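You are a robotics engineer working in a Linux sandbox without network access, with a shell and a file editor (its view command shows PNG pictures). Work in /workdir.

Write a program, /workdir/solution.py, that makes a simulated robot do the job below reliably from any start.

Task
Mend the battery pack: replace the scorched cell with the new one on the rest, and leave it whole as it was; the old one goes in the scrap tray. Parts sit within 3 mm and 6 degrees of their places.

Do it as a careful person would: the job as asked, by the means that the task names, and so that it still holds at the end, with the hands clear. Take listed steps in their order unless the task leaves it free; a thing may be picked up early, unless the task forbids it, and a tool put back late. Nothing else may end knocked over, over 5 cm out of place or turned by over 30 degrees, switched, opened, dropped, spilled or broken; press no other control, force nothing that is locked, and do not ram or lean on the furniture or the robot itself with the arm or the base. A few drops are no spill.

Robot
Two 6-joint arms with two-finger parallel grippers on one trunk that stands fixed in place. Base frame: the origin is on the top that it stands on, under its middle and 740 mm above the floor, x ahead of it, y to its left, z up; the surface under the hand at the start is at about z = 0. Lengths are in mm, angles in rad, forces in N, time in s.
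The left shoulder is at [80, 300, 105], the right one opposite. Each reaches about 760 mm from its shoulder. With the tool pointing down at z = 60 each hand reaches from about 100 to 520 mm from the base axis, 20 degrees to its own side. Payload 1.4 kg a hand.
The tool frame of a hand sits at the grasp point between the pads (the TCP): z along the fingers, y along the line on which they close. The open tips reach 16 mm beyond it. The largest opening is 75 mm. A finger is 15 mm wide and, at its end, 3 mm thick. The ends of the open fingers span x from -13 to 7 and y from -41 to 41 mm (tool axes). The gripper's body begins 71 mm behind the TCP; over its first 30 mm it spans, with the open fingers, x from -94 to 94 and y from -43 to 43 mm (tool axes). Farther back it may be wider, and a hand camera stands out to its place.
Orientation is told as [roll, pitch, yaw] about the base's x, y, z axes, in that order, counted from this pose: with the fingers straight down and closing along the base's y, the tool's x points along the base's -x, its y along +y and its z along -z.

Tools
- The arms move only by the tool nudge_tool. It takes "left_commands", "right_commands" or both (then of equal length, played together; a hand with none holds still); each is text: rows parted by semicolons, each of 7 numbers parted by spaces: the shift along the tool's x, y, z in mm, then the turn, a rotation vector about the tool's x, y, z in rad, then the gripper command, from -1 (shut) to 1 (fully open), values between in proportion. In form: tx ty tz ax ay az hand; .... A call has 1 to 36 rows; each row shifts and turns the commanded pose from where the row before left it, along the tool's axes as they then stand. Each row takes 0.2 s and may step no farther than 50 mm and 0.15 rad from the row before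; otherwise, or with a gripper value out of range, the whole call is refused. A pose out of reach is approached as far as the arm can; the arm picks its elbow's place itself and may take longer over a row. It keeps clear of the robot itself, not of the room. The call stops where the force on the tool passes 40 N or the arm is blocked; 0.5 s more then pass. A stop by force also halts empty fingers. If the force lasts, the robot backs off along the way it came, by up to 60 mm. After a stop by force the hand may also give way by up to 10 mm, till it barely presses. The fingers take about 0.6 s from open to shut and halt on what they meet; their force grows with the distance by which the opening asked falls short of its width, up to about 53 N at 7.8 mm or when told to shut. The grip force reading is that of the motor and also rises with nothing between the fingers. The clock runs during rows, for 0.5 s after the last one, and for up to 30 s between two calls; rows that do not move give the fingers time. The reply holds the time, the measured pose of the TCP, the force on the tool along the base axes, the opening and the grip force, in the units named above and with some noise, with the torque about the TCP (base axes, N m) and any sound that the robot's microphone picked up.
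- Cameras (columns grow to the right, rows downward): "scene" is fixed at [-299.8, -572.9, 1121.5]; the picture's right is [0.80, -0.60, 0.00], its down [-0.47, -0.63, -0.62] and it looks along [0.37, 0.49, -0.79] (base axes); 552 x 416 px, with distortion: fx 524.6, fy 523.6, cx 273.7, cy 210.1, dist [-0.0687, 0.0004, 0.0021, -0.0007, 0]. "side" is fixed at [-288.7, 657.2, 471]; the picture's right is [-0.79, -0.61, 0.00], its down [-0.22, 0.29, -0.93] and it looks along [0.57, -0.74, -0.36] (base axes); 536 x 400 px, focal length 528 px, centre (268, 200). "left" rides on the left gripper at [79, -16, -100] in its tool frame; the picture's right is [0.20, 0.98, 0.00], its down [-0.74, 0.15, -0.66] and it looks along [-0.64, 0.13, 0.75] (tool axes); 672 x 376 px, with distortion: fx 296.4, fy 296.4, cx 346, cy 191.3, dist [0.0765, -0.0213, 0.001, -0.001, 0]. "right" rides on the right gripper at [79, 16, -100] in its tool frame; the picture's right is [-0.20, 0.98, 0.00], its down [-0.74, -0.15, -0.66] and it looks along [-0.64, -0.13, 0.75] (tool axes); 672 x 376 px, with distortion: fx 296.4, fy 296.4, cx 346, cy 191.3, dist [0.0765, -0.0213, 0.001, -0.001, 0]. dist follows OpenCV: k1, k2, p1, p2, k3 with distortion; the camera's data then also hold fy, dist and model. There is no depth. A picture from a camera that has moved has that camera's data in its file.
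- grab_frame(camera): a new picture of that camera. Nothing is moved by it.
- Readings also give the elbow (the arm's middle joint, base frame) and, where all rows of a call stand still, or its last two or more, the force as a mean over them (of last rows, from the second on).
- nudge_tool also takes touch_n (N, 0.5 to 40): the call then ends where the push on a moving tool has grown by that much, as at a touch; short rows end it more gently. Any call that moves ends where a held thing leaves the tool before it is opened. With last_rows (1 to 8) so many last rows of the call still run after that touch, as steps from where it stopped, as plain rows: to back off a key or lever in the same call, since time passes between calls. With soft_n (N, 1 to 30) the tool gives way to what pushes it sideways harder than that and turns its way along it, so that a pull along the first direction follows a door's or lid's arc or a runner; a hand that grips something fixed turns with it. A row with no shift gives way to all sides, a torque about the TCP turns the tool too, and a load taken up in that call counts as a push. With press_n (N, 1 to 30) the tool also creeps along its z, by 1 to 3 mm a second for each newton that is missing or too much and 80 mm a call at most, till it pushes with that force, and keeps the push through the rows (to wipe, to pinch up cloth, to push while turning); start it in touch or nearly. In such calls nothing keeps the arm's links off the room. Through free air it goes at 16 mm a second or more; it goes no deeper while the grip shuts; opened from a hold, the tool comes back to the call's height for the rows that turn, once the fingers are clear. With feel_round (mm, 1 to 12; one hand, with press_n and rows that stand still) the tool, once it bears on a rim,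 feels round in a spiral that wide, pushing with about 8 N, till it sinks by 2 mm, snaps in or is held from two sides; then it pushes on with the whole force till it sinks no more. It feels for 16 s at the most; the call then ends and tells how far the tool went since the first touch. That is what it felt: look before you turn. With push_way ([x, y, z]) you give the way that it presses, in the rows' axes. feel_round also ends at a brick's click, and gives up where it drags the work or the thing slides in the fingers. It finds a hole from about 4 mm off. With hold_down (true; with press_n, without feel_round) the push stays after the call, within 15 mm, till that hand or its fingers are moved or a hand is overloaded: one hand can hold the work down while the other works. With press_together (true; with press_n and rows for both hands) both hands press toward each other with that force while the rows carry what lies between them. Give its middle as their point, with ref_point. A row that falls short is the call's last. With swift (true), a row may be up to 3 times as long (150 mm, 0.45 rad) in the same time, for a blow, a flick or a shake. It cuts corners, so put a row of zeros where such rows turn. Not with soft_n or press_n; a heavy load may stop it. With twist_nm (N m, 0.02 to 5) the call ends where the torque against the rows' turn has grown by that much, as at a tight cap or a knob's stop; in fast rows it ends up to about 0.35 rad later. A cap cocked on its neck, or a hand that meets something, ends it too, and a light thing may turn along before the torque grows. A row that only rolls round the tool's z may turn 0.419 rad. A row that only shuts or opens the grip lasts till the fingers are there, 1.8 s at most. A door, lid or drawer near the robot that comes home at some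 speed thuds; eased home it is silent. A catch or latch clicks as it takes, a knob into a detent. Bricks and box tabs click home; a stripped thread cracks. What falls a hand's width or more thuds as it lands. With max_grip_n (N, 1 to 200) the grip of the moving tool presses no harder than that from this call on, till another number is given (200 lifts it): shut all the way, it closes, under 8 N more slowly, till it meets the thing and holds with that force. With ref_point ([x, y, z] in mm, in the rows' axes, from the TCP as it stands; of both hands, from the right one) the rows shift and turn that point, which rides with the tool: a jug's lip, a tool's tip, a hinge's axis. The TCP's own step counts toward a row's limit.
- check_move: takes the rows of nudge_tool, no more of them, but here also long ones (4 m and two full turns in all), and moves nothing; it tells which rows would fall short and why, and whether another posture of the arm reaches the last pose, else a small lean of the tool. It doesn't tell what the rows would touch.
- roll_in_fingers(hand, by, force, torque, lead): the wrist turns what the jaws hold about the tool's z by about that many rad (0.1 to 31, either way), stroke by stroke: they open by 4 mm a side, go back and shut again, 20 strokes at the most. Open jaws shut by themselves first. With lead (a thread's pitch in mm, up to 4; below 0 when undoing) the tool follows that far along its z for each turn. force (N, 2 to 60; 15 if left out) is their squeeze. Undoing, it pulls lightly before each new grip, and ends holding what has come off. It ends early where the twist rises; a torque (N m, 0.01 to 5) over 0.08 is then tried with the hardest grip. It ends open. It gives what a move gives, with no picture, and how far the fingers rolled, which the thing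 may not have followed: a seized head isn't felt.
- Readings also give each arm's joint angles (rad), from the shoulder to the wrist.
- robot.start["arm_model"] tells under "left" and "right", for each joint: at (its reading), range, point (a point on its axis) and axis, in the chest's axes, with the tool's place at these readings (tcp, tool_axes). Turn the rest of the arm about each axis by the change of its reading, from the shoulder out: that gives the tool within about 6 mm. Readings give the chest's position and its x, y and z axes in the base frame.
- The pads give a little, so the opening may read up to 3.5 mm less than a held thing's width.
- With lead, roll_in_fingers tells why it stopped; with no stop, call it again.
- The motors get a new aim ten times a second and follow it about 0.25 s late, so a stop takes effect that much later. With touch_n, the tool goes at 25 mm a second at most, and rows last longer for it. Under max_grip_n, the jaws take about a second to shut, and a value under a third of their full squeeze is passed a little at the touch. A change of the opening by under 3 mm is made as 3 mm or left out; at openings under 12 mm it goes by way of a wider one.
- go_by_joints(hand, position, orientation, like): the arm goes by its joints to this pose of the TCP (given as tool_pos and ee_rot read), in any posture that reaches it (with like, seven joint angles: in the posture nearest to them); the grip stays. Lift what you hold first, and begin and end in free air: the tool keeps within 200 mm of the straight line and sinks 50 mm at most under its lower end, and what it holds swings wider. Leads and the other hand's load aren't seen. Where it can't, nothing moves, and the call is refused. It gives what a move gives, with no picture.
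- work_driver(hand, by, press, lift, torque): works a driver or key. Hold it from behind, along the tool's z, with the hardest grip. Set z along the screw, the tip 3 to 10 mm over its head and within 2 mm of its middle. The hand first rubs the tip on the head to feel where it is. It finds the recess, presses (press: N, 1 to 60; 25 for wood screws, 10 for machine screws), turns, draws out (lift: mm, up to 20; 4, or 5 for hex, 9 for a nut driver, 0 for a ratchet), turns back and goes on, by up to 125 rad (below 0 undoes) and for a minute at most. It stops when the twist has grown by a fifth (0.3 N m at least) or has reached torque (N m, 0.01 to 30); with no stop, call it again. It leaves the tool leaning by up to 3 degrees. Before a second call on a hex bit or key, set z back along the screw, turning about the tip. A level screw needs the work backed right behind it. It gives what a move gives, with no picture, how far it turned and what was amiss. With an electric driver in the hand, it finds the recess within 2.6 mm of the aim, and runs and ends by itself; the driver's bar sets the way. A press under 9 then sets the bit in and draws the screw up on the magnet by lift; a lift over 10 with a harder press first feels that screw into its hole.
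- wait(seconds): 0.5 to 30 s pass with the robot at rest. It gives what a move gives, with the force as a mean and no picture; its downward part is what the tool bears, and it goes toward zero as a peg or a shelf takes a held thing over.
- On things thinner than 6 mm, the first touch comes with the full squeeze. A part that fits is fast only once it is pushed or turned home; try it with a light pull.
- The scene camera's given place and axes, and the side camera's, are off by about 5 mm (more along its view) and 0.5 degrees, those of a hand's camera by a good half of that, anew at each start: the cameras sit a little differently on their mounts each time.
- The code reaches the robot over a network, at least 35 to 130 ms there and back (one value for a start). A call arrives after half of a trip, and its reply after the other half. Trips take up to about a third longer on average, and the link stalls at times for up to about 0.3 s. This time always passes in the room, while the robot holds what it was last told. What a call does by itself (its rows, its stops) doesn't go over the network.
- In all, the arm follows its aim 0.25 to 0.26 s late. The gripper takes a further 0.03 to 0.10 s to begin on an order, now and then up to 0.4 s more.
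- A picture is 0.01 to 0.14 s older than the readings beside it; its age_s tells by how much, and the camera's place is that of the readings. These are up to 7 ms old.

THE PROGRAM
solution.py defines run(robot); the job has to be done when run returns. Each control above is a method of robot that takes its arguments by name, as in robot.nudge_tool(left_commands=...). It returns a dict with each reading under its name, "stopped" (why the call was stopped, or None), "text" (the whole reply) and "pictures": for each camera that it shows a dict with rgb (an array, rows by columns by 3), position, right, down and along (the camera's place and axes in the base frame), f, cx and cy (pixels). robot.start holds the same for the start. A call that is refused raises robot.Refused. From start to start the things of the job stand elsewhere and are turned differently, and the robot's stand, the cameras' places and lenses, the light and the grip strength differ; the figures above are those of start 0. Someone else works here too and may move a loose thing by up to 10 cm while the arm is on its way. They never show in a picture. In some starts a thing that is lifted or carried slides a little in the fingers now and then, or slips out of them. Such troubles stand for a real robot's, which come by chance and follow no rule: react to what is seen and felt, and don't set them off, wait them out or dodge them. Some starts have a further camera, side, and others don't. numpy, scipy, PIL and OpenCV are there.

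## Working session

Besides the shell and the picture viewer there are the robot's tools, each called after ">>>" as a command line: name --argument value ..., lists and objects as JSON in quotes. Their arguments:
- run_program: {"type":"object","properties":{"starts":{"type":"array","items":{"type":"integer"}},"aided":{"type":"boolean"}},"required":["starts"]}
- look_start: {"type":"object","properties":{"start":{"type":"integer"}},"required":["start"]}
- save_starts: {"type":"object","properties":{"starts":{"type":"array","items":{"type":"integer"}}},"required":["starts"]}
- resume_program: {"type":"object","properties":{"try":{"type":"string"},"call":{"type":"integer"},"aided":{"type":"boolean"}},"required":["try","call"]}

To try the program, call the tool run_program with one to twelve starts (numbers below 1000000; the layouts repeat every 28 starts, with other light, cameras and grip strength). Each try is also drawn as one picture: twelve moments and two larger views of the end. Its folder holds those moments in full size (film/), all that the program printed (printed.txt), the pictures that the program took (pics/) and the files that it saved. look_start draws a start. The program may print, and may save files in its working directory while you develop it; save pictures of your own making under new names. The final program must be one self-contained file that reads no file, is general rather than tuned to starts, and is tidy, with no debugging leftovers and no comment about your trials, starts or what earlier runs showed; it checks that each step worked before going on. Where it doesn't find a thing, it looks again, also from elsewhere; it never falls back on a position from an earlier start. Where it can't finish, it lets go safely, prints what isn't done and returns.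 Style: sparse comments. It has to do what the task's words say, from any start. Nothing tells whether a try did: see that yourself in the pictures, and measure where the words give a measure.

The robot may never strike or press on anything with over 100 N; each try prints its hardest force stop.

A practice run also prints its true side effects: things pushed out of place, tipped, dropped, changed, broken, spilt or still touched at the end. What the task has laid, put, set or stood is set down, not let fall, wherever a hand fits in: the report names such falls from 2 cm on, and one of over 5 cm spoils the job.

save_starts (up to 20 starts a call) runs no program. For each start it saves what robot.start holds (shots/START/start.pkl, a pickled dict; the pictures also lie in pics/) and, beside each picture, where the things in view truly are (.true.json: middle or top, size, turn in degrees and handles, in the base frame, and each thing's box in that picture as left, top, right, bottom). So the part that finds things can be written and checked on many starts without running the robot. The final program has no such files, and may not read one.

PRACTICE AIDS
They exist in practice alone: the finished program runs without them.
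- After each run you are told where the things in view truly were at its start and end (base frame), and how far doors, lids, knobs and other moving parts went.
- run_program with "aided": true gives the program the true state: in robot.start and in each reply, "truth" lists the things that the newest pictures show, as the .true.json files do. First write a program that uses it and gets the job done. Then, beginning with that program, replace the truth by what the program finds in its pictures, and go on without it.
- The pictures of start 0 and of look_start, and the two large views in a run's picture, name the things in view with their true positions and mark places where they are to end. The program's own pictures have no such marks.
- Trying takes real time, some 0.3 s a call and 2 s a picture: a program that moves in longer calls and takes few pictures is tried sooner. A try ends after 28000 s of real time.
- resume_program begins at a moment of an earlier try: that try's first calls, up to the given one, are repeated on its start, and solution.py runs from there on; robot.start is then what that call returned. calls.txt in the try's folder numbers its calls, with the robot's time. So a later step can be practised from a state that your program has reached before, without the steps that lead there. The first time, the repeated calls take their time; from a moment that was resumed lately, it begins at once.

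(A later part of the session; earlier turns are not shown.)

>>> run_program --starts '[19,20,22,23,24,25,26,27]' --aided true

```text
start 19: the program ran to its end; ended at 675 s after 319 calls; force stops 0; side effects: none; picture: runs/037_start19/film.png
truly, at the start (base frame, mm): battery shell middle [307.0, 163.0, 8.0], turned -79.0 degrees; cell middle [358.0, 389.0, 9.0], turned 51.0 degrees; battery lid middle [300.0, 162.0, 15.0], turned -79.0 degrees; lid clip middle [282.0, 264.0, 15.0], turned -79.0 degrees; lid clip middle [319.0, 59.0, 15.0], turned -79.0 degrees; scrap tray top [172.0, 12.0, 4.0], turned -155.0 degrees; rest middle [516.0, 346.0, 7.0], turned -135.0 degrees; scrap tray middle [172.0, 12.0, 14.0], turned -155.0 degrees; leaflet middle [545.0, 10.0, 133.0], turned -134.0 degrees; red keycap middle [633.0, 600.0, 12.0], turned -135.0 degrees
truly, at the end (base frame, mm): battery shell middle [305.0, 165.0, 8.0], turned -80.0 degrees; cell middle [306.0, 130.0, 12.0], turned -80.0 degrees; battery lid middle [299.0, 163.0, 15.0], turned -80.0 degrees; lid clip middle [281.0, 266.0, 15.0], turned -80.0 degrees; lid clip middle [317.0, 61.0, 15.0], turned -80.0 degrees; scorched cell middle [170.0, 14.0, 13.0], turned 55.0 degrees; scrap tray top [172.0, 12.0, 4.0], turned -155.0 degrees
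Could not take off a clip this time: the right arm came too near the rest of the robot.
Could not put on the lid this time: the lid did not go on.
The pack is mended.

start 20: the program ran to its end; ended at 673 s after 320 calls; force stops 0; side effects: none; picture: runs/037_start20/film.png
truly, at the start (base frame, mm): battery shell middle [482.0, 85.0, 8.0], turned -91.0 degrees; cell middle [253.0, 189.0, 12.0], turned 0.0 degrees; battery lid middle [475.0, 85.0, 15.0], turned -91.0 degrees; lid clip middle [478.0, 189.0, 15.0], turned -91.0 degrees; lid clip middle [473.0, -19.0, 15.0], turned -91.0 degrees; scrap tray top [236.0, -136.0, 4.0], turned -137.0 degrees; orange keycap middle [331.0, 422.0, 12.0], turned -90.0 degrees; red keycap middle [273.0, 422.0, 12.0], turned -90.0 degrees; rest middle [290.0, 152.0, 7.0], turned -109.0 degrees; thumb nut middle [390.0, 480.0, 12.0], turned 0.0 degrees; switch plate middle [450.0, 480.0, 16.0], turned -90.0 degrees; keycap board middle [365.0, 480.0, 7.0], turned -90.0 degrees; purple keycap middle [331.0, 480.0, 12.0], turned -90.0 degrees; blue keycap middle [273.0, 480.0, 12.0], turned -90.0 degrees; scrap tray middle [236.0, -136.0, 14.0], turned -137.0 degrees; yellow keycap middle [273.0, 538.0, 12.0], turned -90.0 degrees
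truly, at the end (base frame, mm): battery shell middle [482.0, 84.0, 8.0], turned -91.0 degrees; battery lid middle [475.0, 83.0, 15.0], turned -91.0 degrees; lid clip middle [478.0, 188.0, 15.0], turned -91.0 degrees; lid clip middle [473.0, -20.0, 15.0], turned -92.0 degrees; scorched cell middle [233.0, -134.0, 13.0], turned -46.0 degrees; scrap tray top [236.0, -136.0, 4.0], turned -137.0 degrees; red keycap middle [273.0, 422.0, 12.0], turned -90.0 degrees; rest middle [290.0, 152.0, 7.0], turned -109.0 degrees
Could not take off a clip this time: the pack is not where it was.
Could not lay the scorched cell in the tray this time: the left arm came too near the rest of the robot.
Could not put in the new cell this time: the new cell is not home.
The pack is mended.

start 22: the program ran to its end; ended at 596 s after 292 calls; force stops 0; side effects: none; picture: runs/037_start22/film.png
truly, at the start (base frame, mm): battery shell middle [240.0, -314.0, 8.0], turned -111.0 degrees; cell middle [436.0, -311.0, 9.0], turned -63.0 degrees; battery lid middle [234.0, -312.0, 15.0], turned -111.0 degrees; lid clip middle [271.0, -215.0, 15.0], turned -111.0 degrees; lid clip middle [197.0, -409.0, 15.0], turned -111.0 degrees; scrap tray top [405.0, -453.0, 4.0], turned -178.0 degrees; thumb nut middle [390.0, 280.0, 12.0], turned 0.0 degrees; switch plate middle [450.0, 280.0, 16.0], turned -90.0 degrees; keycap board middle [365.0, 280.0, 7.0], turned -90.0 degrees; purple keycap middle [331.0, 280.0, 12.0], turned -90.0 degrees; green keycap middle [331.0, 338.0, 12.0], turned -90.0 degrees; orange keycap middle [331.0, 222.0, 12.0], turned -90.0 degrees; blue keycap middle [273.0, 280.0, 12.0], turned -90.0 degrees; yellow keycap middle [273.0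, 338.0, 12.0], turned -90.0 degrees; red keycap middle [273.0, 222.0, 12.0], turned -90.0 degrees; scrap tray middle [405.0, -453.0, 14.0], turned -178.0 degrees
truly, at the end (base frame, mm): battery shell middle [237.0, -317.0, 8.0], turned -111.0 degrees; cell middle [219.0, -346.0, 12.0], turned -111.0 degrees; battery lid middle [231.0, -314.0, 15.0], turned -111.0 degrees; lid clip middle [268.0, -217.0, 15.0], turned -111.0 degrees; lid clip middle [194.0, -412.0, 15.0], turned -110.0 degrees; scorched cell middle [404.0, -451.0, 13.0], turned -118.0 degrees; scrap tray top [405.0, -453.0, 4.0], turned -178.0 degrees; blue keycap middle [273.0, 280.0, 12.0], turned -90.0 degrees; yellow keycap middle [273.0, 338.0, 12.0], turned -90.0 degrees; red keycap middle [273.0, 222.0, 12.0], turned -90.0 degrees; purple keycap middle [331.0, 280.0, 12.0], turned -90.0 degrees
Could not put in the new cell this time: the pack is not where it was.
Could not put on the lid this time: the lid has moved.
The pack is mended.

start 23: the program ran to its end; ended at 544 s after 273 calls; force stops 0; side effects: none; picture: runs/037_start23/film.png
truly, at the start (base frame, mm): battery shell middle [301.0, -60.0, 8.0], turned -157.0 degrees; cell middle [409.0, 142.0, 15.0], turned 110.0 degrees; battery lid middle [298.0, -54.0, 15.0], turned -157.0 degrees; lid clip middle [394.0, -14.0, 15.0], turned -157.0 degrees; lid clip middle [202.0, -94.0, 15.0], turned -157.0 degrees; scrap tray top [250.0, -239.0, 4.0], turned 1.0 degrees; switch plate middle [400.0, 430.0, 16.0], turned -90.0 degrees; orange keycap middle [281.0, 372.0, 12.0], turned -90.0 degrees; thumb nut middle [340.0, 430.0, 12.0], turned 0.0 degrees; keycap board middle [315.0, 430.0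, 7.0], turned -90.0 degrees; scrap tray middle [250.0, -239.0, 14.0], turned 1.0 degrees; purple keycap middle [281.0, 430.0, 12.0], turned -90.0 degrees; rest middle [397.0, 107.0, 7.0], turned -69.0 degrees; leaflet middle [592.0, -186.0, 133.0], turned -91.0 degrees; red keycap middle [223.0, 372.0, 12.0], turned -90.0 degrees; blue keycap middle [223.0, 430.0, 12.0], turned -90.0 degrees
truly, at the end (base frame, mm): battery shell middle [246.0, 13.0, 8.0], turned -113.0 degrees; cell middle [280.0, 110.0, 12.0], turned -113.0 degrees; cell middle [432.0, 151.0, 9.0], turned 111.0 degrees; battery lid middle [373.0, -332.0, 9.0], turned -113.0 degrees; lid clip middle [162.0, 110.0, 13.0], turned -114.0 degrees; lid clip middle [318.0, -92.0, 13.0], turned -114.0 degrees; scorched cell middle [249.0, -242.0, 13.0], turned 151.0 degrees; scrap tray top [250.0, -239.0, 4.0], turned 1.0 degrees; red keycap middle [223.0, 372.0, 12.0], turned -90.0 degrees; orange keycap middle [281.0, 372.0, 12.0], turned -90.0 degrees; blue keycap middle [223.0, 430.0, 12.0], turned -90.0 degrees; purple keycap middle [281.0, 430.0, 12.0], turned -90.0 degrees; thumb nut middle [340.0, 430.0, 12.0], turned 0.0 degrees; scrap tray middle [250.0, -239.0, 14.0], turned 1.0 degrees; keycap board middle [315.0, 430.0, 7.0], turned -90.0 degrees
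Could not take out the scorched cell this time: the right hand lost its load.
Could not put in the new cell this time: the fingers missed the new cell.
Could not put in the new cell this time: the fingers missed the new cell.
Could not put in the new cell this time: the fingers did not get round the new cell.
Could not put in the new cell this time: the fingers did not get round the new cell.
Could not put in the new cell this time: the fingers did not get round the new cell.
Could not put in the new cell this time: the fingers did not get round the new cell.
Could not put in the new cell this time: the fingers did not get round the new cell.
Could not put in the new cell this time: the fingers did not get round the new cell.
Not done: put in the new cell, and all that follows.

start 24: the program ran to its end; ended at 624 s after 305 calls; force stops 0; side effects: none; picture: runs/037_start24/film.png
truly, at the start (base frame, mm): battery shell middle [168.0, -78.0, 8.0], turned -80.0 degrees; cell middle [360.0, -63.0, 9.0], turned 176.0 degrees; battery lid middle [162.0, -79.0, 15.0], turned -80.0 degrees; lid clip middle [145.0, 24.0, 15.0], turned -80.0 degrees; lid clip middle [179.0, -182.0, 15.0], turned -80.0 degrees; scrap tray top [306.0, -298.0, 4.0], turned 95.0 degrees; leaflet middle [525.0, -211.0, 133.0], turned -86.0 degrees; scrap tray middle [306.0, -298.0, 14.0], turned 95.0 degrees; switch plate middle [400.0, 430.0, 16.0], turned -90.0 degrees; orange keycap middle [281.0, 372.0, 12.0], turned -90.0 degrees; thumb nut middle [340.0, 430.0, 12.0], turned 0.0 degrees; keycap board middle [315.0, 430.0, 7.0], turned -90.0 degrees; rest middle [320.0, 110.0, 7.0], turned -90.0 degrees; leaflet middle [584.0, 670.0, 133.0], turned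 -90.0 degrees
truly, at the end (base frame, mm): battery shell middle [167.0, -80.0, 8.0], turned -80.0 degrees; cell middle [166.0, -116.0, 12.0], turned -80.0 degrees; battery lid middle [160.0, -81.0, 15.0], turned -81.0 degrees; lid clip middle [143.0, 21.0, 15.0], turned 99.0 degrees; lid clip middle [178.0, -184.0, 15.0], turned -80.0 degrees; scorched cell middle [302.0, -298.0, 13.0], turned 66.0 degrees; scrap tray top [306.0, -298.0, 4.0], turned 95.0 degrees; orange keycap middle [281.0, 372.0, 12.0], turned -90.0 degrees; scrap tray middle [306.0, -298.0, 14.0], turned 95.0 degrees
Could not put on a clip this time: the clip has moved.
The pack is mended.

start 25: the program ran to its end; ended at 578 s after 286 calls; force stops 0; side effects: none; picture: runs/037_start25/film.png
truly, at the start (base frame, mm): battery shell middle [199.0, -76.0, 8.0], turned -52.0 degrees; cell middle [288.0, 212.0, 9.0], turned 111.0 degrees; battery lid middle [194.0, -80.0, 15.0], turned -52.0 degrees; lid clip middle [130.0, 2.0, 15.0], turned -52.0 degrees; lid clip middle [259.0, -161.0, 15.0], turned -52.0 degrees; scrap tray top [397.0, -297.0, 4.0], turned -80.0 degrees; scrap tray middle [397.0, -297.0, 14.0], turned -80.0 degrees; rest middle [370.0, 160.0, 7.0], turned -90.0 degrees; orange keycap middle [331.0, 422.0, 12.0], turned -90.0 degrees; red keycap middle [273.0, 422.0, 12.0], turned -90.0 degrees; thumb nut middle [390.0, 480.0, 12.0], turned 0.0 degrees; switch plate middle [450.0, 480.0, 16.0], turned -90.0 degrees; keycap board middle [365.0, 480.0, 7.0], turned -90.0 degrees; purple keycap middle [331.0, 480.0, 12.0], turned -90.0 degrees; blue keycap middle [273.0, 480.0, 12.0], turned -90.0 degrees; green keycap middle [331.0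, 538.0, 12.0], turned -90.0 degrees
truly, at the end (base frame, mm): battery shell middle [198.0, -74.0, 8.0], turned -51.0 degrees; cell middle [214.0, -105.0, 12.0], turned -51.0 degrees; battery lid middle [193.0, -78.0, 15.0], turned -51.0 degrees; lid clip middle [128.0, 2.0, 15.0], turned -51.0 degrees; lid clip middle [259.0, -159.0, 15.0], turned -52.0 degrees; scrap tray top [396.0, -297.0, 4.0], turned -80.0 degrees; red keycap middle [273.0, 422.0, 12.0], turned -90.0 degrees; orange keycap middle [331.0, 422.0, 12.0], turned -90.0 degrees
The pack is mended.

start 26: the program ran to its end; ended at 569 s after 290 calls; force stops 0; side effects: none; picture: runs/037_start26/film.png
truly, at the start (base frame, mm): battery shell middle [188.0, -30.0, 8.0], turned -60.0 degrees; cell middle [508.0, 320.0, 9.0], turned -29.0 degrees; battery lid middle [183.0, -33.0, 15.0], turned -60.0 degrees; lid clip middle [131.0, 57.0, 15.0], turned -60.0 degrees; lid clip middle [235.0, -123.0, 15.0], turned -60.0 degrees; scrap tray top [369.0, -202.0, 4.0], turned 103.0 degrees; rest middle [370.0, 260.0, 7.0], turned -90.0 degrees; scrap tray middle [369.0, -202.0, 14.0], turned 103.0 degrees; switch plate middle [450.0, 580.0, 16.0], turned -90.0 degrees; keycap board middle [365.0, 580.0, 7.0], turned -90.0 degrees; leaflet middle [585.0, -40.0, 133.0], turned -103.0 degrees; yellow keycap middle [273.0, 638.0, 12.0], turned -90.0 degrees
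truly, at the end (base frame, mm): battery shell middle [186.0, -31.0, 8.0], turned -61.0 degrees; cell middle [197.0, -64.0, 12.0], turned -61.0 degrees; battery lid middle [181.0, -35.0, 15.0], turned -61.0 degrees; lid clip middle [130.0, 56.0, 15.0], turned -61.0 degrees; lid clip middle [232.0, -125.0, 15.0], turned -61.0 degrees
The pack is mended.

start 27: the program ran to its end; ended at 573 s after 290 calls; force stops 0; side effects: none; picture: runs/037_start27/film.png
truly, at the start (base frame, mm): battery shell middle [425.0, -124.0, 8.0], turned -93.0 degrees; cell middle [366.0, 144.0, 9.0], turned -49.0 degrees; battery lid middle [419.0, -124.0, 15.0], turned -93.0 degrees; lid clip middle [425.0, -20.0, 15.0], turned -93.0 degrees; lid clip middle [413.0, -227.0, 15.0], turned -93.0 degrees; scrap tray top [239.0, -152.0, 4.0], turned -121.0 degrees; rest middle [370.0, 260.0, 7.0], turned -90.0 degrees; scrap tray middle [239.0, -152.0, 14.0], turned -121.0 degrees; orange keycap middle [331.0, 522.0, 12.0], turned -90.0 degrees; red keycap middle [273.0, 522.0, 12.0], turned -90.0 degrees; leaflet middle [610.0, -89.0, 133.0], turned -95.0 degrees; thumb nut middle [390.0, 580.0, 12.0], turned 0.0 degrees; switch plate middle [450.0, 580.0, 16.0], turned -90.0 degrees; keycap board middle [365.0, 580.0, 7.0], turned -90.0 degrees; purple keycap middle [331.0, 580.0, 12.0], turned -90.0 degrees
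truly, at the end (base frame, mm): battery shell middle [423.0, -123.0, 8.0], turned -93.0 degrees; cell middle [414.0, -158.0, 12.0], turned -94.0 degrees; battery lid middle [417.0, -123.0, 15.0], turned -93.0 degrees; lid clip middle [423.0, -19.0, 15.0], turned -94.0 degrees; lid clip middle [410.0, -227.0, 15.0], turned -93.0 degrees; scorched cell middle [239.0, -153.0, 13.0], turned -61.0 degrees; scrap tray top [239.0, -152.0, 4.0], turned -121.0 degrees
The pack is mended.
```

```bash
cd /workdir; ls; wc -l src/*.py; ls -d tries/* 2>/dev/null | tail -12; cat dev/s.sh; cat dev/n.sh
```

```text
__pycache__
build.sh
dev
pics
runs
shots
solution.py
src
start0
truth.txt
v
  123 src/a_base.py
  231 src/b_arm.py
  107 src/c_view.py
  110 src/d_parts.py
  399 src/e_scene.py
  322 src/f_plan.py
  578 src/g_task.py
 1870 total
#!/bin/bash
# s.sh RUN : setbacks per start
for d in /workdir/runs/$1_start*; do echo "== $(basename $d) $(grep -c . $d/notes.txt)"; grep "STEP\|SETBACK" $d/notes.txt | awk '/STEP/{s=$0; next} {sub(/.*STEP /,"",s); print "   " $0 "  [" s "]"}' | sed 's/  */ /g; s/SETBACK //' | head -${2:-8}; grep -h " pop\| snap" $d/notes.txt | awk '{print $1}' | while read n; do grep "^ *$n .* push" $d/notes.txt | awk '{printf "%s ", $5}'; done; echo; done
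#!/bin/bash
# n.sh RUNFOLDER FROM TO
awk -v a=$2 -v b=$3 '$1>=a && $1<=b' /workdir/runs/$1/notes.txt | grep -v " descend\| find \| STEP\| hover" | sed 's/  */ /g; s/\[ /[/g; s/ [0-9.]*s $//' | cut -c1-${4:-150}
```

```bash
cd /workdir; cat src/g_task.py
```

```text
# ---------------------------------------------------------------- the job

SURVEY = [(-0.15, 1.95), (0.25, 1.0), (0, -1.0), (0.1, -1.9)]
RELAY, WORTH_MOVING = 12, 1.0
LID_TRIES = [(0, 0.3), (0, 0.3), (0, 1.4), (0, -0.8), (1.2, 0.3), (-1.2, 0.3)]
TRAY_SEATS = [(0, shift(z=13) @ turn(Z, angle)) for angle in np.arange(12) * np.pi / 6]


class Job:
    def __init__(self, robot):
        self.robot = robot
        self.arms = left, right = [Arm(robot, 'left', 1), Arm(robot, 'right', -1)]
        left.other, right.other = right, left
        self.scene = Scene(self.arms)
        self.done, self.origin, self.benches, self.misses = set(), None, [], 0

    # Looking

    def look(self, arm, wanted=(), pictures=None):
        view = View((pictures or self.robot.grab_frame(camera=arm.name)['pictures'])[arm.name], arm)
        self.scene.observe(view, [self.scene.root(part) for part in wanted])
        return view

    def confirm(self, arm, part):
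        view, root = self.look(arm, [part]), self.scene.root(part)
        if root.seen is not view:
            root.seen = None
            raise Setback('the %s is not where it was' % root.name)

    def survey(self, wanted, pictures=None):
        """Looks all over the table from above."""
        scene = self.scene
        first = [scene.shell] * (scene.shell in wanted)
        views = [self.look(arm, first, pictures) for arm in self.arms if pictures]
        for arm in self.arms:
            self.go_home(arm)
        for arm in self.arms:
            for wrist in SURVEY:
                arm.follow([mirrored(arm, np.r_[-0.65, -0.25, -0.27, 1.48, wrist])], 40)
                views.append(self.look(arm, first))
            self.go_home(arm)
        for view in views:
            scene.age(view.arm, view.q)
            for part in wanted:
                if part is not scene.shell:
                    scene.track(view, part, part.seen is None)
            scene.chart(view)

    def view_of(self, point, eyes, across=False):
        """Looks at a point from a side other than those of the earlier looks."""
        cost, *plan = plan_view(self.scene, point, eyes, across)
        if cost > UNFIT:
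            raise Setback('there is no place to look from')
        arm, q = plan
        self.go_home(arm.other)
        self.travel(arm, q)
        eyes.append((arm.pose() @ arm.mount)[:3, 3])
        return arm

    def find(self, part):
        part, eyes = self.scene.root(part), []
        while part.seen is None and part.local is not None and len(eyes) < 3:
            self.look(self.view_of(self.scene.pose(part)[:3, 3], eyes), [part])
        if part.seen is None:
            self.survey([part])
        if part.seen is None:
            raise Setback('the %s is not to be seen' % part.name)

    def inspect(self):
        """Tells which bay holds the scorched cell, and which way each cell points."""
        scene, eyes = self.scene, []
        votes = np.zeros((len(BAYS), 3, HIDDEN + 1))
        scene.put(scene.contents, scene.shell, shift(), SEATED)
        self.find(scene.shell)
        for x in (0, 70, -70, 0):
            view = self.look(self.view_of(apply(scene.pose(scene.shell), [x, 0, 12]), eyes, True), [scene.shell])
            facing = offset(scene.pose(scene.shell) @ BAYS[0], scene.camera(view))[1:3]
            y, z = 8.5 * facing / norm(facing)
            for i, bay in enumerate(BAYS):
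                votes[i] += [scene.shares(view, bay[0, 3] + np.linspace(*span, 8), (y - 3, y, y + 3), 12 + z)
                             for span in ((-20, 20), (27, 31), (-31, -27))]
            seen = votes[..., :HIDDEN].sum(2)
            shares = votes / (seen[..., None] + 0.01)
            teal, ways = shares[:, 0, TEAL], shares[:, 1, RED] - shares[:, 2, RED]
            if seen.min() > 0.5 and (teal < 0.3).sum() == 1 and abs(ways).min() > 0.3:
                for cell, i in zip([scene.old] + scene.cells, np.argsort(teal)):
                    cell.seat = BAYS[i] @ turn(Z, np.pi * (ways[i] < 0))
                    scene.put(cell, scene.shell, cell.seat, SEATED * [4, 1, 1, 1, 1, 1])
                scene.new.seat, scene.contents.parent, scene.contents.local = scene.old.seat, None, None
                return scene.track(view, scene.shell, True)
        scene.shell.seen = None
        raise Setback('the scorched cell was not made out')

    # Moving

    def travel(self, arm, q):
        if q is None:
            raise Setback('a pose is out of reach')
        arm.follow(Space(self.scene, arm, max(arm.width, arm.opening)).path(q), 25 if self.scene.load(arm) else 38)

    def go_home(self, arm):
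        if not arm.in_step:
            arm.reset_aim()
        if abs(arm.q - mirrored(arm, HOME)).max() > 0.1:
            arm.opening = 0
            self.travel(arm, mirrored(arm, HOME))

    def over(self, arm, T, height):
        """A load comes and goes straight up and down, an empty hand along its fingers."""
        return (raised if self.scene.load(arm) else backed)(T, height)

    def rise(self, arm, height=HOVER, leave=raised):
        goals = (leave(arm.pose(), height * share) for share in (1, 0.8, 0.6, 0.4))
        arm.line(next((goal for goal in goals if arm.joints(goal) is not None), arm.pose()), 12, free=False)

    def hover(self, arm, part, tool, height=HOVER):
        """Brings the tool over its pose in the part's frame, following the part by sight."""
        scene = self.scene
        scene.target = arm, scene.pose(part) @ tool
        high = arm.joints(self.over(arm, scene.pose(part) @ tool, height + 25))
        extra = 25 * (not scene.load(arm) and Space(scene, arm, arm.opening).cost(high) < 2)
        for _ in range(4):
            self.travel(arm, arm.joints(self.over(arm, scene.pose(part) @ tool, height + extra)))
            self.confirm(arm, part)
            goal = scene.pose(part) @ tool
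            if Space(scene, arm, arm.width, scene.shell, True, part).work(goal, exits=()) > UNFIT:
                raise Setback('the %s has to be reached another way' % part.name)
            error = offset(self.over(arm, goal, height + extra), arm.pose())
            if norm(error[:3]) < 12 and norm(error[3:]) < 0.1:
                return
        raise Setback('the hand did not come to rest over the %s' % part.name)

    def descend(self, arm, part, tool, height, tolerance):
        for first in (True, False):
            before = self.over(arm, self.scene.pose(part) @ tool, height)
            arm.line(before, 12)
            if self.look(arm, [part]) is self.scene.root(part).seen or not first:
                break
            arm.line(self.over(arm, self.scene.pose(part) @ tool, HOVER), 12)
            self.confirm(arm, part)
        goal = self.over(arm, self.scene.pose(part) @ tool, height)
        if norm((goal - before)[:3, 3]) > 12:
            raise Setback('the %s has moved' % part.name)
        arm.settle(goal, tolerance)

    # Handling

    def close_on(self, arm, part, tool, opening):
        scene, arm.opening = self.scene, opening
        self.hover(arm, part, tool)
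        self.descend(arm, part, tool, 22, 1.2)
        arm.line(scene.pose(part) @ tool, 8)
        arm.settle(scene.pose(part) @ tool, 1.5, tries=3)
        if norm(offset(scene.pose(part) @ tool, arm.pose())[:3]) > 4:
            raise Setback('the fingers did not get round the %s' % part.name)
        arm.grip(0)
        if not -4 < arm.width - part.width(tool) < 2:
            arm.held_width = 0
            raise Setback('the fingers missed the %s' % part.name)
        scene.shake(scene.root(part), 1.5)

    def held_as(self, arm, part, grasp, local):
        """Where the part lies in the fingers that have just shut on it."""
        error = offset(arm.pose() @ inverse(grasp), self.scene.pose(part))
        return local @ twist(error * [1, 0, 1, 0, 1, 0])

    def take(self, arm, part, local):
        self.scene.bare |= self.scene.distances(self.scene.family(part)) < 15
        self.scene.put(part, arm, local, IN_HAND)
        arm.weight, part.dropped = part.weight, False

    def release(self, arm, parent, local, spread):
        arm.ease_off()
        self.scene.put(self.scene.load(arm), parent, local, spread)
        arm.let_go()
        self.rise(arm)

    def came_free(self, arm):
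        with contextlib.suppress(Setback):
            low = HOVER + 25 - arm.pose()[2, 3]
            if not self.scene.load(arm) and arm.opening == 0 and arm.width > 5:
                arm.let_go()
            if low > 15:
                self.rise(arm, low, raised if self.scene.load(arm) else backed)
            return True

    def withdraw(self):
        """Brings both hands up into free air, a pulling one first."""
        order = sorted(self.arms, key=lambda arm: -arm.force)
        for arm in order:
            with contextlib.suppress(Setback):
                arm.ease_off()
        stuck = [arm for arm in order if not self.came_free(arm)]
        for arm in stuck:
            with contextlib.suppress(Setback):
                if arm.other not in stuck:
                    self.go_home(arm.other)
            self.came_free(arm)
        for arm in self.arms:
            if not arm.in_step:
                arm.reset_aim()

    def goal_cost(self, arm, part, local, base, seats):
        return min(plan_place(self.scene, arm, part, local, base, seats)[0], RELAY) if seats else 0

    def best_grasp(self, part, pose, base, seats):
        return plan_pick(self.scene, part, pose, lambda arm, local: self.goal_cost(arm, part, local, base, seats))

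    def pick(self, part, base=None, seats=()):
        """Takes a loose part, if possible so that it can go straight to one of the seats."""
        self.find(part)
        cost, *plan = self.best_grasp(part, self.scene.pose(part), base, seats)
        if cost > UNFIT:
            part.seen = None
            raise Setback('the %s is out of reach' % part.name)
        arm, grasp, local = plan
        self.go_home(arm.other)
        self.close_on(arm, part, grasp, opening_for(part, grasp))
        self.take(arm, part, self.held_as(arm, part, grasp, local))
        if part is self.scene.shell:
            self.origin = self.origin or (arm, arm.q, part.local)
        self.rise(arm)

    def hold_down(self, arm, part, hold, opening):
        arm.opening = opening
        if opening:
            self.close_on(arm, part, hold, opening)
        else:
            self.hover(arm, part, hold)
            self.descend(arm, part, hold, 12, 1.0)
            arm.line(raised(self.scene.pose(part) @ hold, -2), 6, free=False)
        arm.push(-HARDEST, rows=5)

    def pull_out(self, part, base=None, seats=()):
        """One hand holds the pack down while the other pulls the part out of its seat."""
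        scene = self.scene
        self.find(scene.shell)
        cost, *plan = plan_pull(scene, part, lambda arm, local: self.goal_cost(arm, part, local, base, seats) / 6)
        if cost > UNFIT:
            self.done.discard(scene.shell)
            raise Setback('both hands do not fit in at the %s' % part.name)
        puller, grasp, local, (held, hold, opening) = plan
        holder = puller.other
        self.go_home(puller)
        self.hold_down(holder, held, hold, opening)
        self.close_on(puller, part, grasp, opening_for(part, grasp))
        gap = (holder.pose() - scene.pose(held) @ hold)[:3, 3]
        if norm(gap[:2]) > 13 or gap[2] < -18:
            raise Setback('the holding fingers slid off')
        local, q, start = self.held_as(puller, part, grasp, local), puller.q, puller.pose()
        pressed = holder.pose()[2, 3]
        for force in np.linspace(0, HARDEST, 10)[2:]:
            puller.push(force, q, 2)
            lift, yielded = puller.pose()[2, 3] - start[2, 3], holder.pose()[2, 3] - pressed
            if lift > 22 or yielded > 4:
                break
        if lift < 22 + 2.2 * max(yielded, 0):
            scene.tight = True
            self.done.discard(scene.shell)
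            raise Setback('the %s sits too tight' % part.name)
        self.take(puller, part, local)
        with contextlib.suppress(Shortfall):
            puller.line(raised(start, HOVER), 15, free=False)
        self.withdraw()
        scene.shake(scene.shell, 3)
        self.look(holder, [scene.shell])

    def lay_down(self, arm, base, seat):
        """Sets the held part down on the table or in the tray."""
        scene, part = self.scene, self.scene.load(arm)
        if base:
            self.hover(arm, base, seat @ inverse(part.local))
        else:
            scene.target = arm, seat @ inverse(part.local)
            self.travel(arm, arm.joints(raised(seat @ inverse(part.local), HOVER)))
            self.look(arm, [part])
        goal = scene.pose(base) @ seat @ inverse(part.local)
        arm.line(raised(goal, 10), 10)
        arm.settle(raised(goal, 10), 2.5, apply(part.local, part.ends()), 3)
        arm.line(raised(goal, -4), 5, free=False)
        floor = part.lowest(goal @ part.local)
        if (scene.pose(part) - goal @ part.local)[2, 3] > 13:
            scene.bare &= norm(MAP - goal[:3, 3] * [1, 1, 0]) > 30
            raise Setback('something lies under the %s' % part.name)
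        self.release(arm, None, raised(part.flat(scene.pose(part)), floor), LAID)
        self.look(arm, [part])

    def park(self, part, base=None, seats=()):
        """Lays the held part on bare table, from where it can go on to one of the seats."""
        scene, arm = self.scene, part.parent
        self.go_home(arm.other)
        space, options = Space(scene, arm, arm.width + 14, alone=True), []
        near = scene.pose(part)
        if seats:
            near = shift(*([330, 0, 0] - near[:3, 3])) @ near
        elif part in scene.clips:
            near = scene.pose(scene.shell) @ shift(2.2 * part.seat[0, 3])
        for cost, spot in free_spots(scene, part, near)[:2000]:
            if len(options) == 40:
                break
            cost += space.work(spot @ inverse(part.local))
            if cost < UNFIT:
                options.append((cost, spot))
        if seats:
            options = [(cost + self.best_grasp(part, spot, base, seats)[0], spot) for cost, spot in options]
        cost, *spot = cheapest(options)
        if cost > UNFIT:
            raise Setback('there is no room to put the %s down' % part.name)
        self.lay_down(arm, None, *spot)

    def fetch(self, part, base, seats):
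        """Gets the part into a hand that can take it to a seat, by way of the table if need be."""
        for _ in range(4):
            if part.parent not in self.arms:
                self.find(base or part)
                self.pick(part, base, seats)
            cost, *seat = plan_place(self.scene, part.parent, part, part.local, base, seats)
            if cost < RELAY:
                self.go_home(part.parent.other)
                return part.parent, *seat
            self.park(part, base, seats)
        raise Setback('no grasp takes the %s to its place' % part.name)

    def move(self, part, seats, base=None):
        arm, seat = self.fetch(part, base, seats)
        self.lay_down(arm, base, seat)

    def lower(self, arm, part, seat, entry, clearance):
        """Lowers the held part so that it is exactly over its seat at the height where it enters."""
        goal = self.scene.pose(self.scene.shell) @ seat @ inverse(part.local)
        q = arm.joints(raised(goal, entry))
        if q is None:
            raise Setback('a pose is out of reach')
        q[1] += clearance / jacobian(arm.side, q)[2, 1]
        arm.line(arm.pose(q), 10)
        arm.settle(arm.pose(q), 0.5, apply(part.local, part.ends()), 8)
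        arm.dip(clearance + 4, 4)

    def misfit(self, part, seat):
        """How far the part's ends are from their places in the pack."""
        pose = inverse(self.scene.pose(self.scene.shell) @ seat) @ self.scene.pose(part)
        return apply(pose, part.ends()) - part.ends()

    def press_in(self, arm, part, seat, force):
        scene, arm.sounds = self.scene, ''
        arm.line(scene.pose(scene.shell) @ seat @ inverse(part.local), 4, free=False)
        q = arm.q
        for share in (0.35, 0.6, 0.8, 1) if force > 10 else (1,):
            if not arm.sounds:
                arm.push(-force * share, q, 2)
        arm.push(-3)
        scene.shake(scene.shell, 1)
        scene.P = scene.loosened(part, SLID / 5, arm.pose())

    # Steps

    def bring_pack(self):
        """Puts the pack where both hands can work on it, unless it lies well enough."""
        pack = self.scene.shell
        if pack.parent is None:
            self.find(pack)
            self.benches = plan_bench(self.scene)
        if pack.parent or self.benches[0][0] > WORTH_MOVING:
            self.move(pack, self.benches)
        self.done.add(pack)

    def take_off_clip(self):
        scene = self.scene
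        if scene.shell not in self.done:
            self.bring_pack()
        clips = [clip for clip in scene.clips if clip.parent is scene.shell]
        self.pull_out(min(clips, key=lambda clip: plan_pull(scene, clip)[0]))

    def return_pack(self):
        scene, (arm, q, local) = self.scene, self.origin
        spots = [(0, scene.shell.flat(arm.pose(q) @ local))]
        if on_map(scene.distances([scene.tray]), apply(spots[0][1], np.linspace(*scene.shell.ends()))).min() < 20:
            spots = free_spots(scene, scene.shell, spots[0][1], 3)[:20]
        self.move(scene.shell, spots)
        self.origin = None

    def take_off_lid(self):
        scene, lid = self.scene, self.scene.lid
        self.pick(lid, None, varied(lid, free_spots(scene, lid, scene.pose(lid)), 80, 30))

    def scrap_old_cell(self):
        self.move(self.scene.old, TRAY_SEATS, self.scene.tray)
        self.done.add(self.scene.old)

    def check_tray(self):
        scene = self.scene
        scene.tray.seen = scene.old.seen = None
        self.find(scene.tray)
        self.find(scene.old)
        inside = abs(offset(scene.pose(scene.tray), scene.pose(scene.old))[:3]) < (52, 37, 30)
        if not inside.all():
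            self.done.remove(scene.old)
            raise Setback('the scorched cell is not in the tray')
        self.done.add(scene.tray)

    def insert_new_cell(self):
        scene, cell = self.scene, self.scene.new
        arm, seat = self.fetch(cell, scene.shell, [(0, cell.seat)])
        self.hover(arm, scene.shell, seat @ inverse(cell.local))
        self.descend(arm, scene.shell, seat @ inverse(cell.local), 22, 2)
        self.lower(arm, cell, seat, 12, 7)
        self.press_in(arm, cell, seat, 30)
        self.release(arm, scene.shell, seat, SEATED)
        self.check_new_cell()

    def check_new_cell(self):
        """Measures the height of the cell's ends from the side."""
        scene, cell = self.scene, self.scene.new
        arm = self.view_of(scene.pose(cell)[:3, 3], [], True)
        scene.put(cell, scene.shell, cell.seat, SEATED * [5, 2, 20, 1, 100, 10])
        if self.look(arm, [cell]) is not cell.seen or self.misfit(cell, cell.seat)[:, 2].max() > 3:
            raise Setback('the new cell is not home')
        scene.put(cell, scene.shell, cell.seat, SEATED * [4, 1, 2, 1, 10, 1])
        self.done.add(cell)

    def press_new_cell(self):
        """Presses on the higher end of a cell that has not gone home."""
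        scene, cell = self.scene, self.scene.new
        place = np.clip(300 * cell.local[2, 0], -15, 15)
        scene.put(cell, scene.shell, cell.seat, SEATED)
        spaces = [Space(scene, arm, 0, scene.shell, alone=True) for arm in self.arms]
        cost, arm, hold = cheapest((space.work(scene.pose(cell) @ hold, -FIRM, [backed]) + abs(hold[0, 3] - place) / 8,
                                    space.arm, hold) for space in spaces for _, hold, _ in presses_on(cell, range(-20, 21, 10)))
        if cost > UNFIT:
            raise Setback('the new cell is out of reach')
        self.go_home(arm.other)
        self.hold_down(arm, cell, raised(hold, 4), 0)
        self.withdraw()
        self.check_new_cell()

    def close_lid(self):
        scene, lid = self.scene, self.scene.lid
        arm, seat = self.fetch(lid, scene.shell, [(0, lid.seat)])
        space = Space(scene, arm, arm.width, alone=True)
        asides = [shift(y=y) @ seat @ inverse(lid.local) for y in (-45, 45)]
        _, aside = cheapest((space.work(scene.pose(scene.shell) @ T) + (T @ arm.mount)[1, 3] * np.sign(T[1, 3]) / 15, T)
                            for T in asides)
        self.hover(arm, scene.shell, aside, 35)
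        arm.line(raised(scene.pose(scene.shell) @ seat @ inverse(lid.local), 30), 12)
        x, y = LID_TRIES[self.misses % len(LID_TRIES)]
        way = scene.plug.local[1, 1] if scene.plug in scene.known() else (-1) ** self.misses
        self.lower(arm, lid, shift(x, way * y) @ seat, 8, 10)
        # The rim may catch on the connector: it slides off that, or else the clips draw it off.
        self.press_in(arm, lid, shift(y=-2.5 * way) @ seat, 8)
        self.look(arm, [lid])
        if self.misfit(lid, seat)[:, 2].max() > 4.5:
            raise Setback('the lid did not go on')
        self.release(arm, scene.shell, seat, SEATED)
        self.done.add(lid)

    def stand_up(self, clip):
        """Gives a fallen clip a quarter turn: the hand takes it leaning one way and sets it down leaning the other."""
        scene, pose = self.scene, self.scene.pose(clip)
        axis = pose[:3, 1] if pose[2, 2] < -0.7 else np.cross(pose[:3, 2], [0, 0, 1])
        clip.handle = inverse(pose) @ raised(shift(*pose[:3, 3]) @ turn(Z, np.arctan2(-axis[0], axis[1])), 3)
        seats = [(cost / 2 + 5 * left, clip.resting(shift(*spot[:3, 3]) @ turn(Z, angle) @ turn(Y, np.pi / 2 - left)
                                                    @ inverse(clip.handle)))
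                 for cost, spot in varied(clip, free_spots(scene, clip, pose), 90, 6)
                 for angle in np.arange(12) * np.pi / 6 for left in (0.15, 0.3)]
        self.move(clip, seats)

    def clip_on(self, clip):
        scene, pack = self.scene, self.scene.shell
        if clip.parent is None:
            self.find(clip)
            if scene.pose(clip)[2, 2] < 0.7:
                return self.stand_up(clip)
            clip.handle = np.eye(4)
        turned = heading(inverse(scene.pose(pack)) @ scene.pose(clip))
        seats = [(1 - np.cos(turned + flip), clip.seat @ turn(Z, flip)) for flip in (0, np.pi)]
        arm, seat = self.fetch(clip, pack, seats)
        self.hover(arm, pack, seat @ inverse(clip.local))
        for y in 0, 0, 1, -1:
            self.descend(arm, pack, seat @ inverse(clip.local), 30, 3)
            self.lower(arm, clip, shift(y=y) @ seat, 22, 7)
            arm.line(raised(scene.pose(pack) @ seat @ inverse(clip.local), 8), 6, free=False)
            if self.misfit(clip, seat)[:, 2].mean() < 16:
                break
            scene.P = scene.loosened(clip, SLID / 5, arm.pose())
        else:
            raise Setback('a clip did not go over the lid')
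        for x in 0, 2, -2:
            self.descend(arm, pack, shift(x) @ seat @ inverse(clip.local), 8, 0.8)
            self.press_in(arm, clip, shift(x) @ seat, HARDEST)
            if arm.sounds:
                self.done.add(clip)
                return self.release(arm, pack, seat, SEATED * 3)
        raise Setback('a clip did not snap home')

    def next_step(self):
        """What is to be done next, in words and as a function; None when all is done."""
        scene = self.scene
        held = next((part for part in scene.parts if part.parent in self.arms), None)
        if scene.new not in self.done:
            if held in [scene.lid] + scene.clips:
                return 'put the %s aside' % held.name, lambda: self.park(held)
            if any(clip.parent is scene.shell for clip in scene.clips):
                return 'take off a clip', self.take_off_clip
            if scene.lid.parent is scene.shell:
                return 'take off the lid', self.take_off_lid
            if scene.old.seat is None:
                return 'find the scorched cell', self.inspect
            if scene.old.parent is scene.shell:
                return 'take out the scorched cell', lambda: self.pull_out(scene.old, scene.tray, TRAY_SEATS)
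            if scene.old not in self.done:
                return 'lay the scorched cell in the tray', self.scrap_old_cell
            if scene.new.parent is scene.shell:
                return 'press the new cell home', self.press_new_cell
            return 'put in the new cell', self.insert_new_cell
        if scene.lid not in self.done:
            return 'put on the lid', self.close_lid
        for clip in sorted(scene.clips, key=lambda clip: clip is not held):
            if clip not in self.done:
                return 'put on a clip', lambda: self.clip_on(clip)
        if self.origin is not None:
            return 'put the pack back', self.return_pack
        if scene.old not in self.done:
            return 'lay the scorched cell in the tray', self.scrap_old_cell
        if scene.tray not in self.done:
            return 'check the tray', self.check_tray

    def recover(self):
        scene = self.scene
        for arm in self.arms:
            part = scene.load(arm)
            if part and arm.width < arm.held_width - 5:
                part.dropped = True
                scene.put(part, None, part.flat(scene.pose(part)), ASKEW)
            if arm.width < arm.held_width - 5:
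                arm.held_width = arm.weight = 0
        self.withdraw()
        if scene.shell.local is not None:
            scene.shake(scene.shell, 3)

    def attempt(self, task, action):
        scene = self.scene
        scene.target = None
        try:
            action()
            scene.failed, self.misses = [], 0
        except Setback as setback:
            print('Could not %s this time: %s.' % (task, setback))
            scene.failed += [scene.target] if scene.target else []
            self.misses += 1
            self.recover()

    def finish(self):
        """Sets down whatever is still held, and takes both hands away."""
        for arm in self.arms:
            part = self.scene.load(arm)
            for _ in range(3):
                if part and part.parent is arm:
                    self.attempt('set the %s down' % part.name, lambda: self.park(part))
        for arm in self.arms * 2:
            if not self.scene.load(arm):
                self.attempt('take the %s hand away' % arm.name, lambda: self.go_home(arm))

    def run(self):
        wanted = [self.scene.shell, self.scene.tray, self.scene.new]
        self.attempt('look around', lambda: self.survey(wanted, self.robot.start['pictures']))
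        self.work()

    def work(self):
        setbacks = 0
        while (step := self.next_step()) and self.misses < 8 and setbacks < 30:
            self.attempt(*step)
            setbacks += self.misses > 0
        self.finish()
        print('Not done: %s, and all that follows.' % step[0] if step else 'The pack is mended.')


def run(robot):
    Job(robot).run()
```

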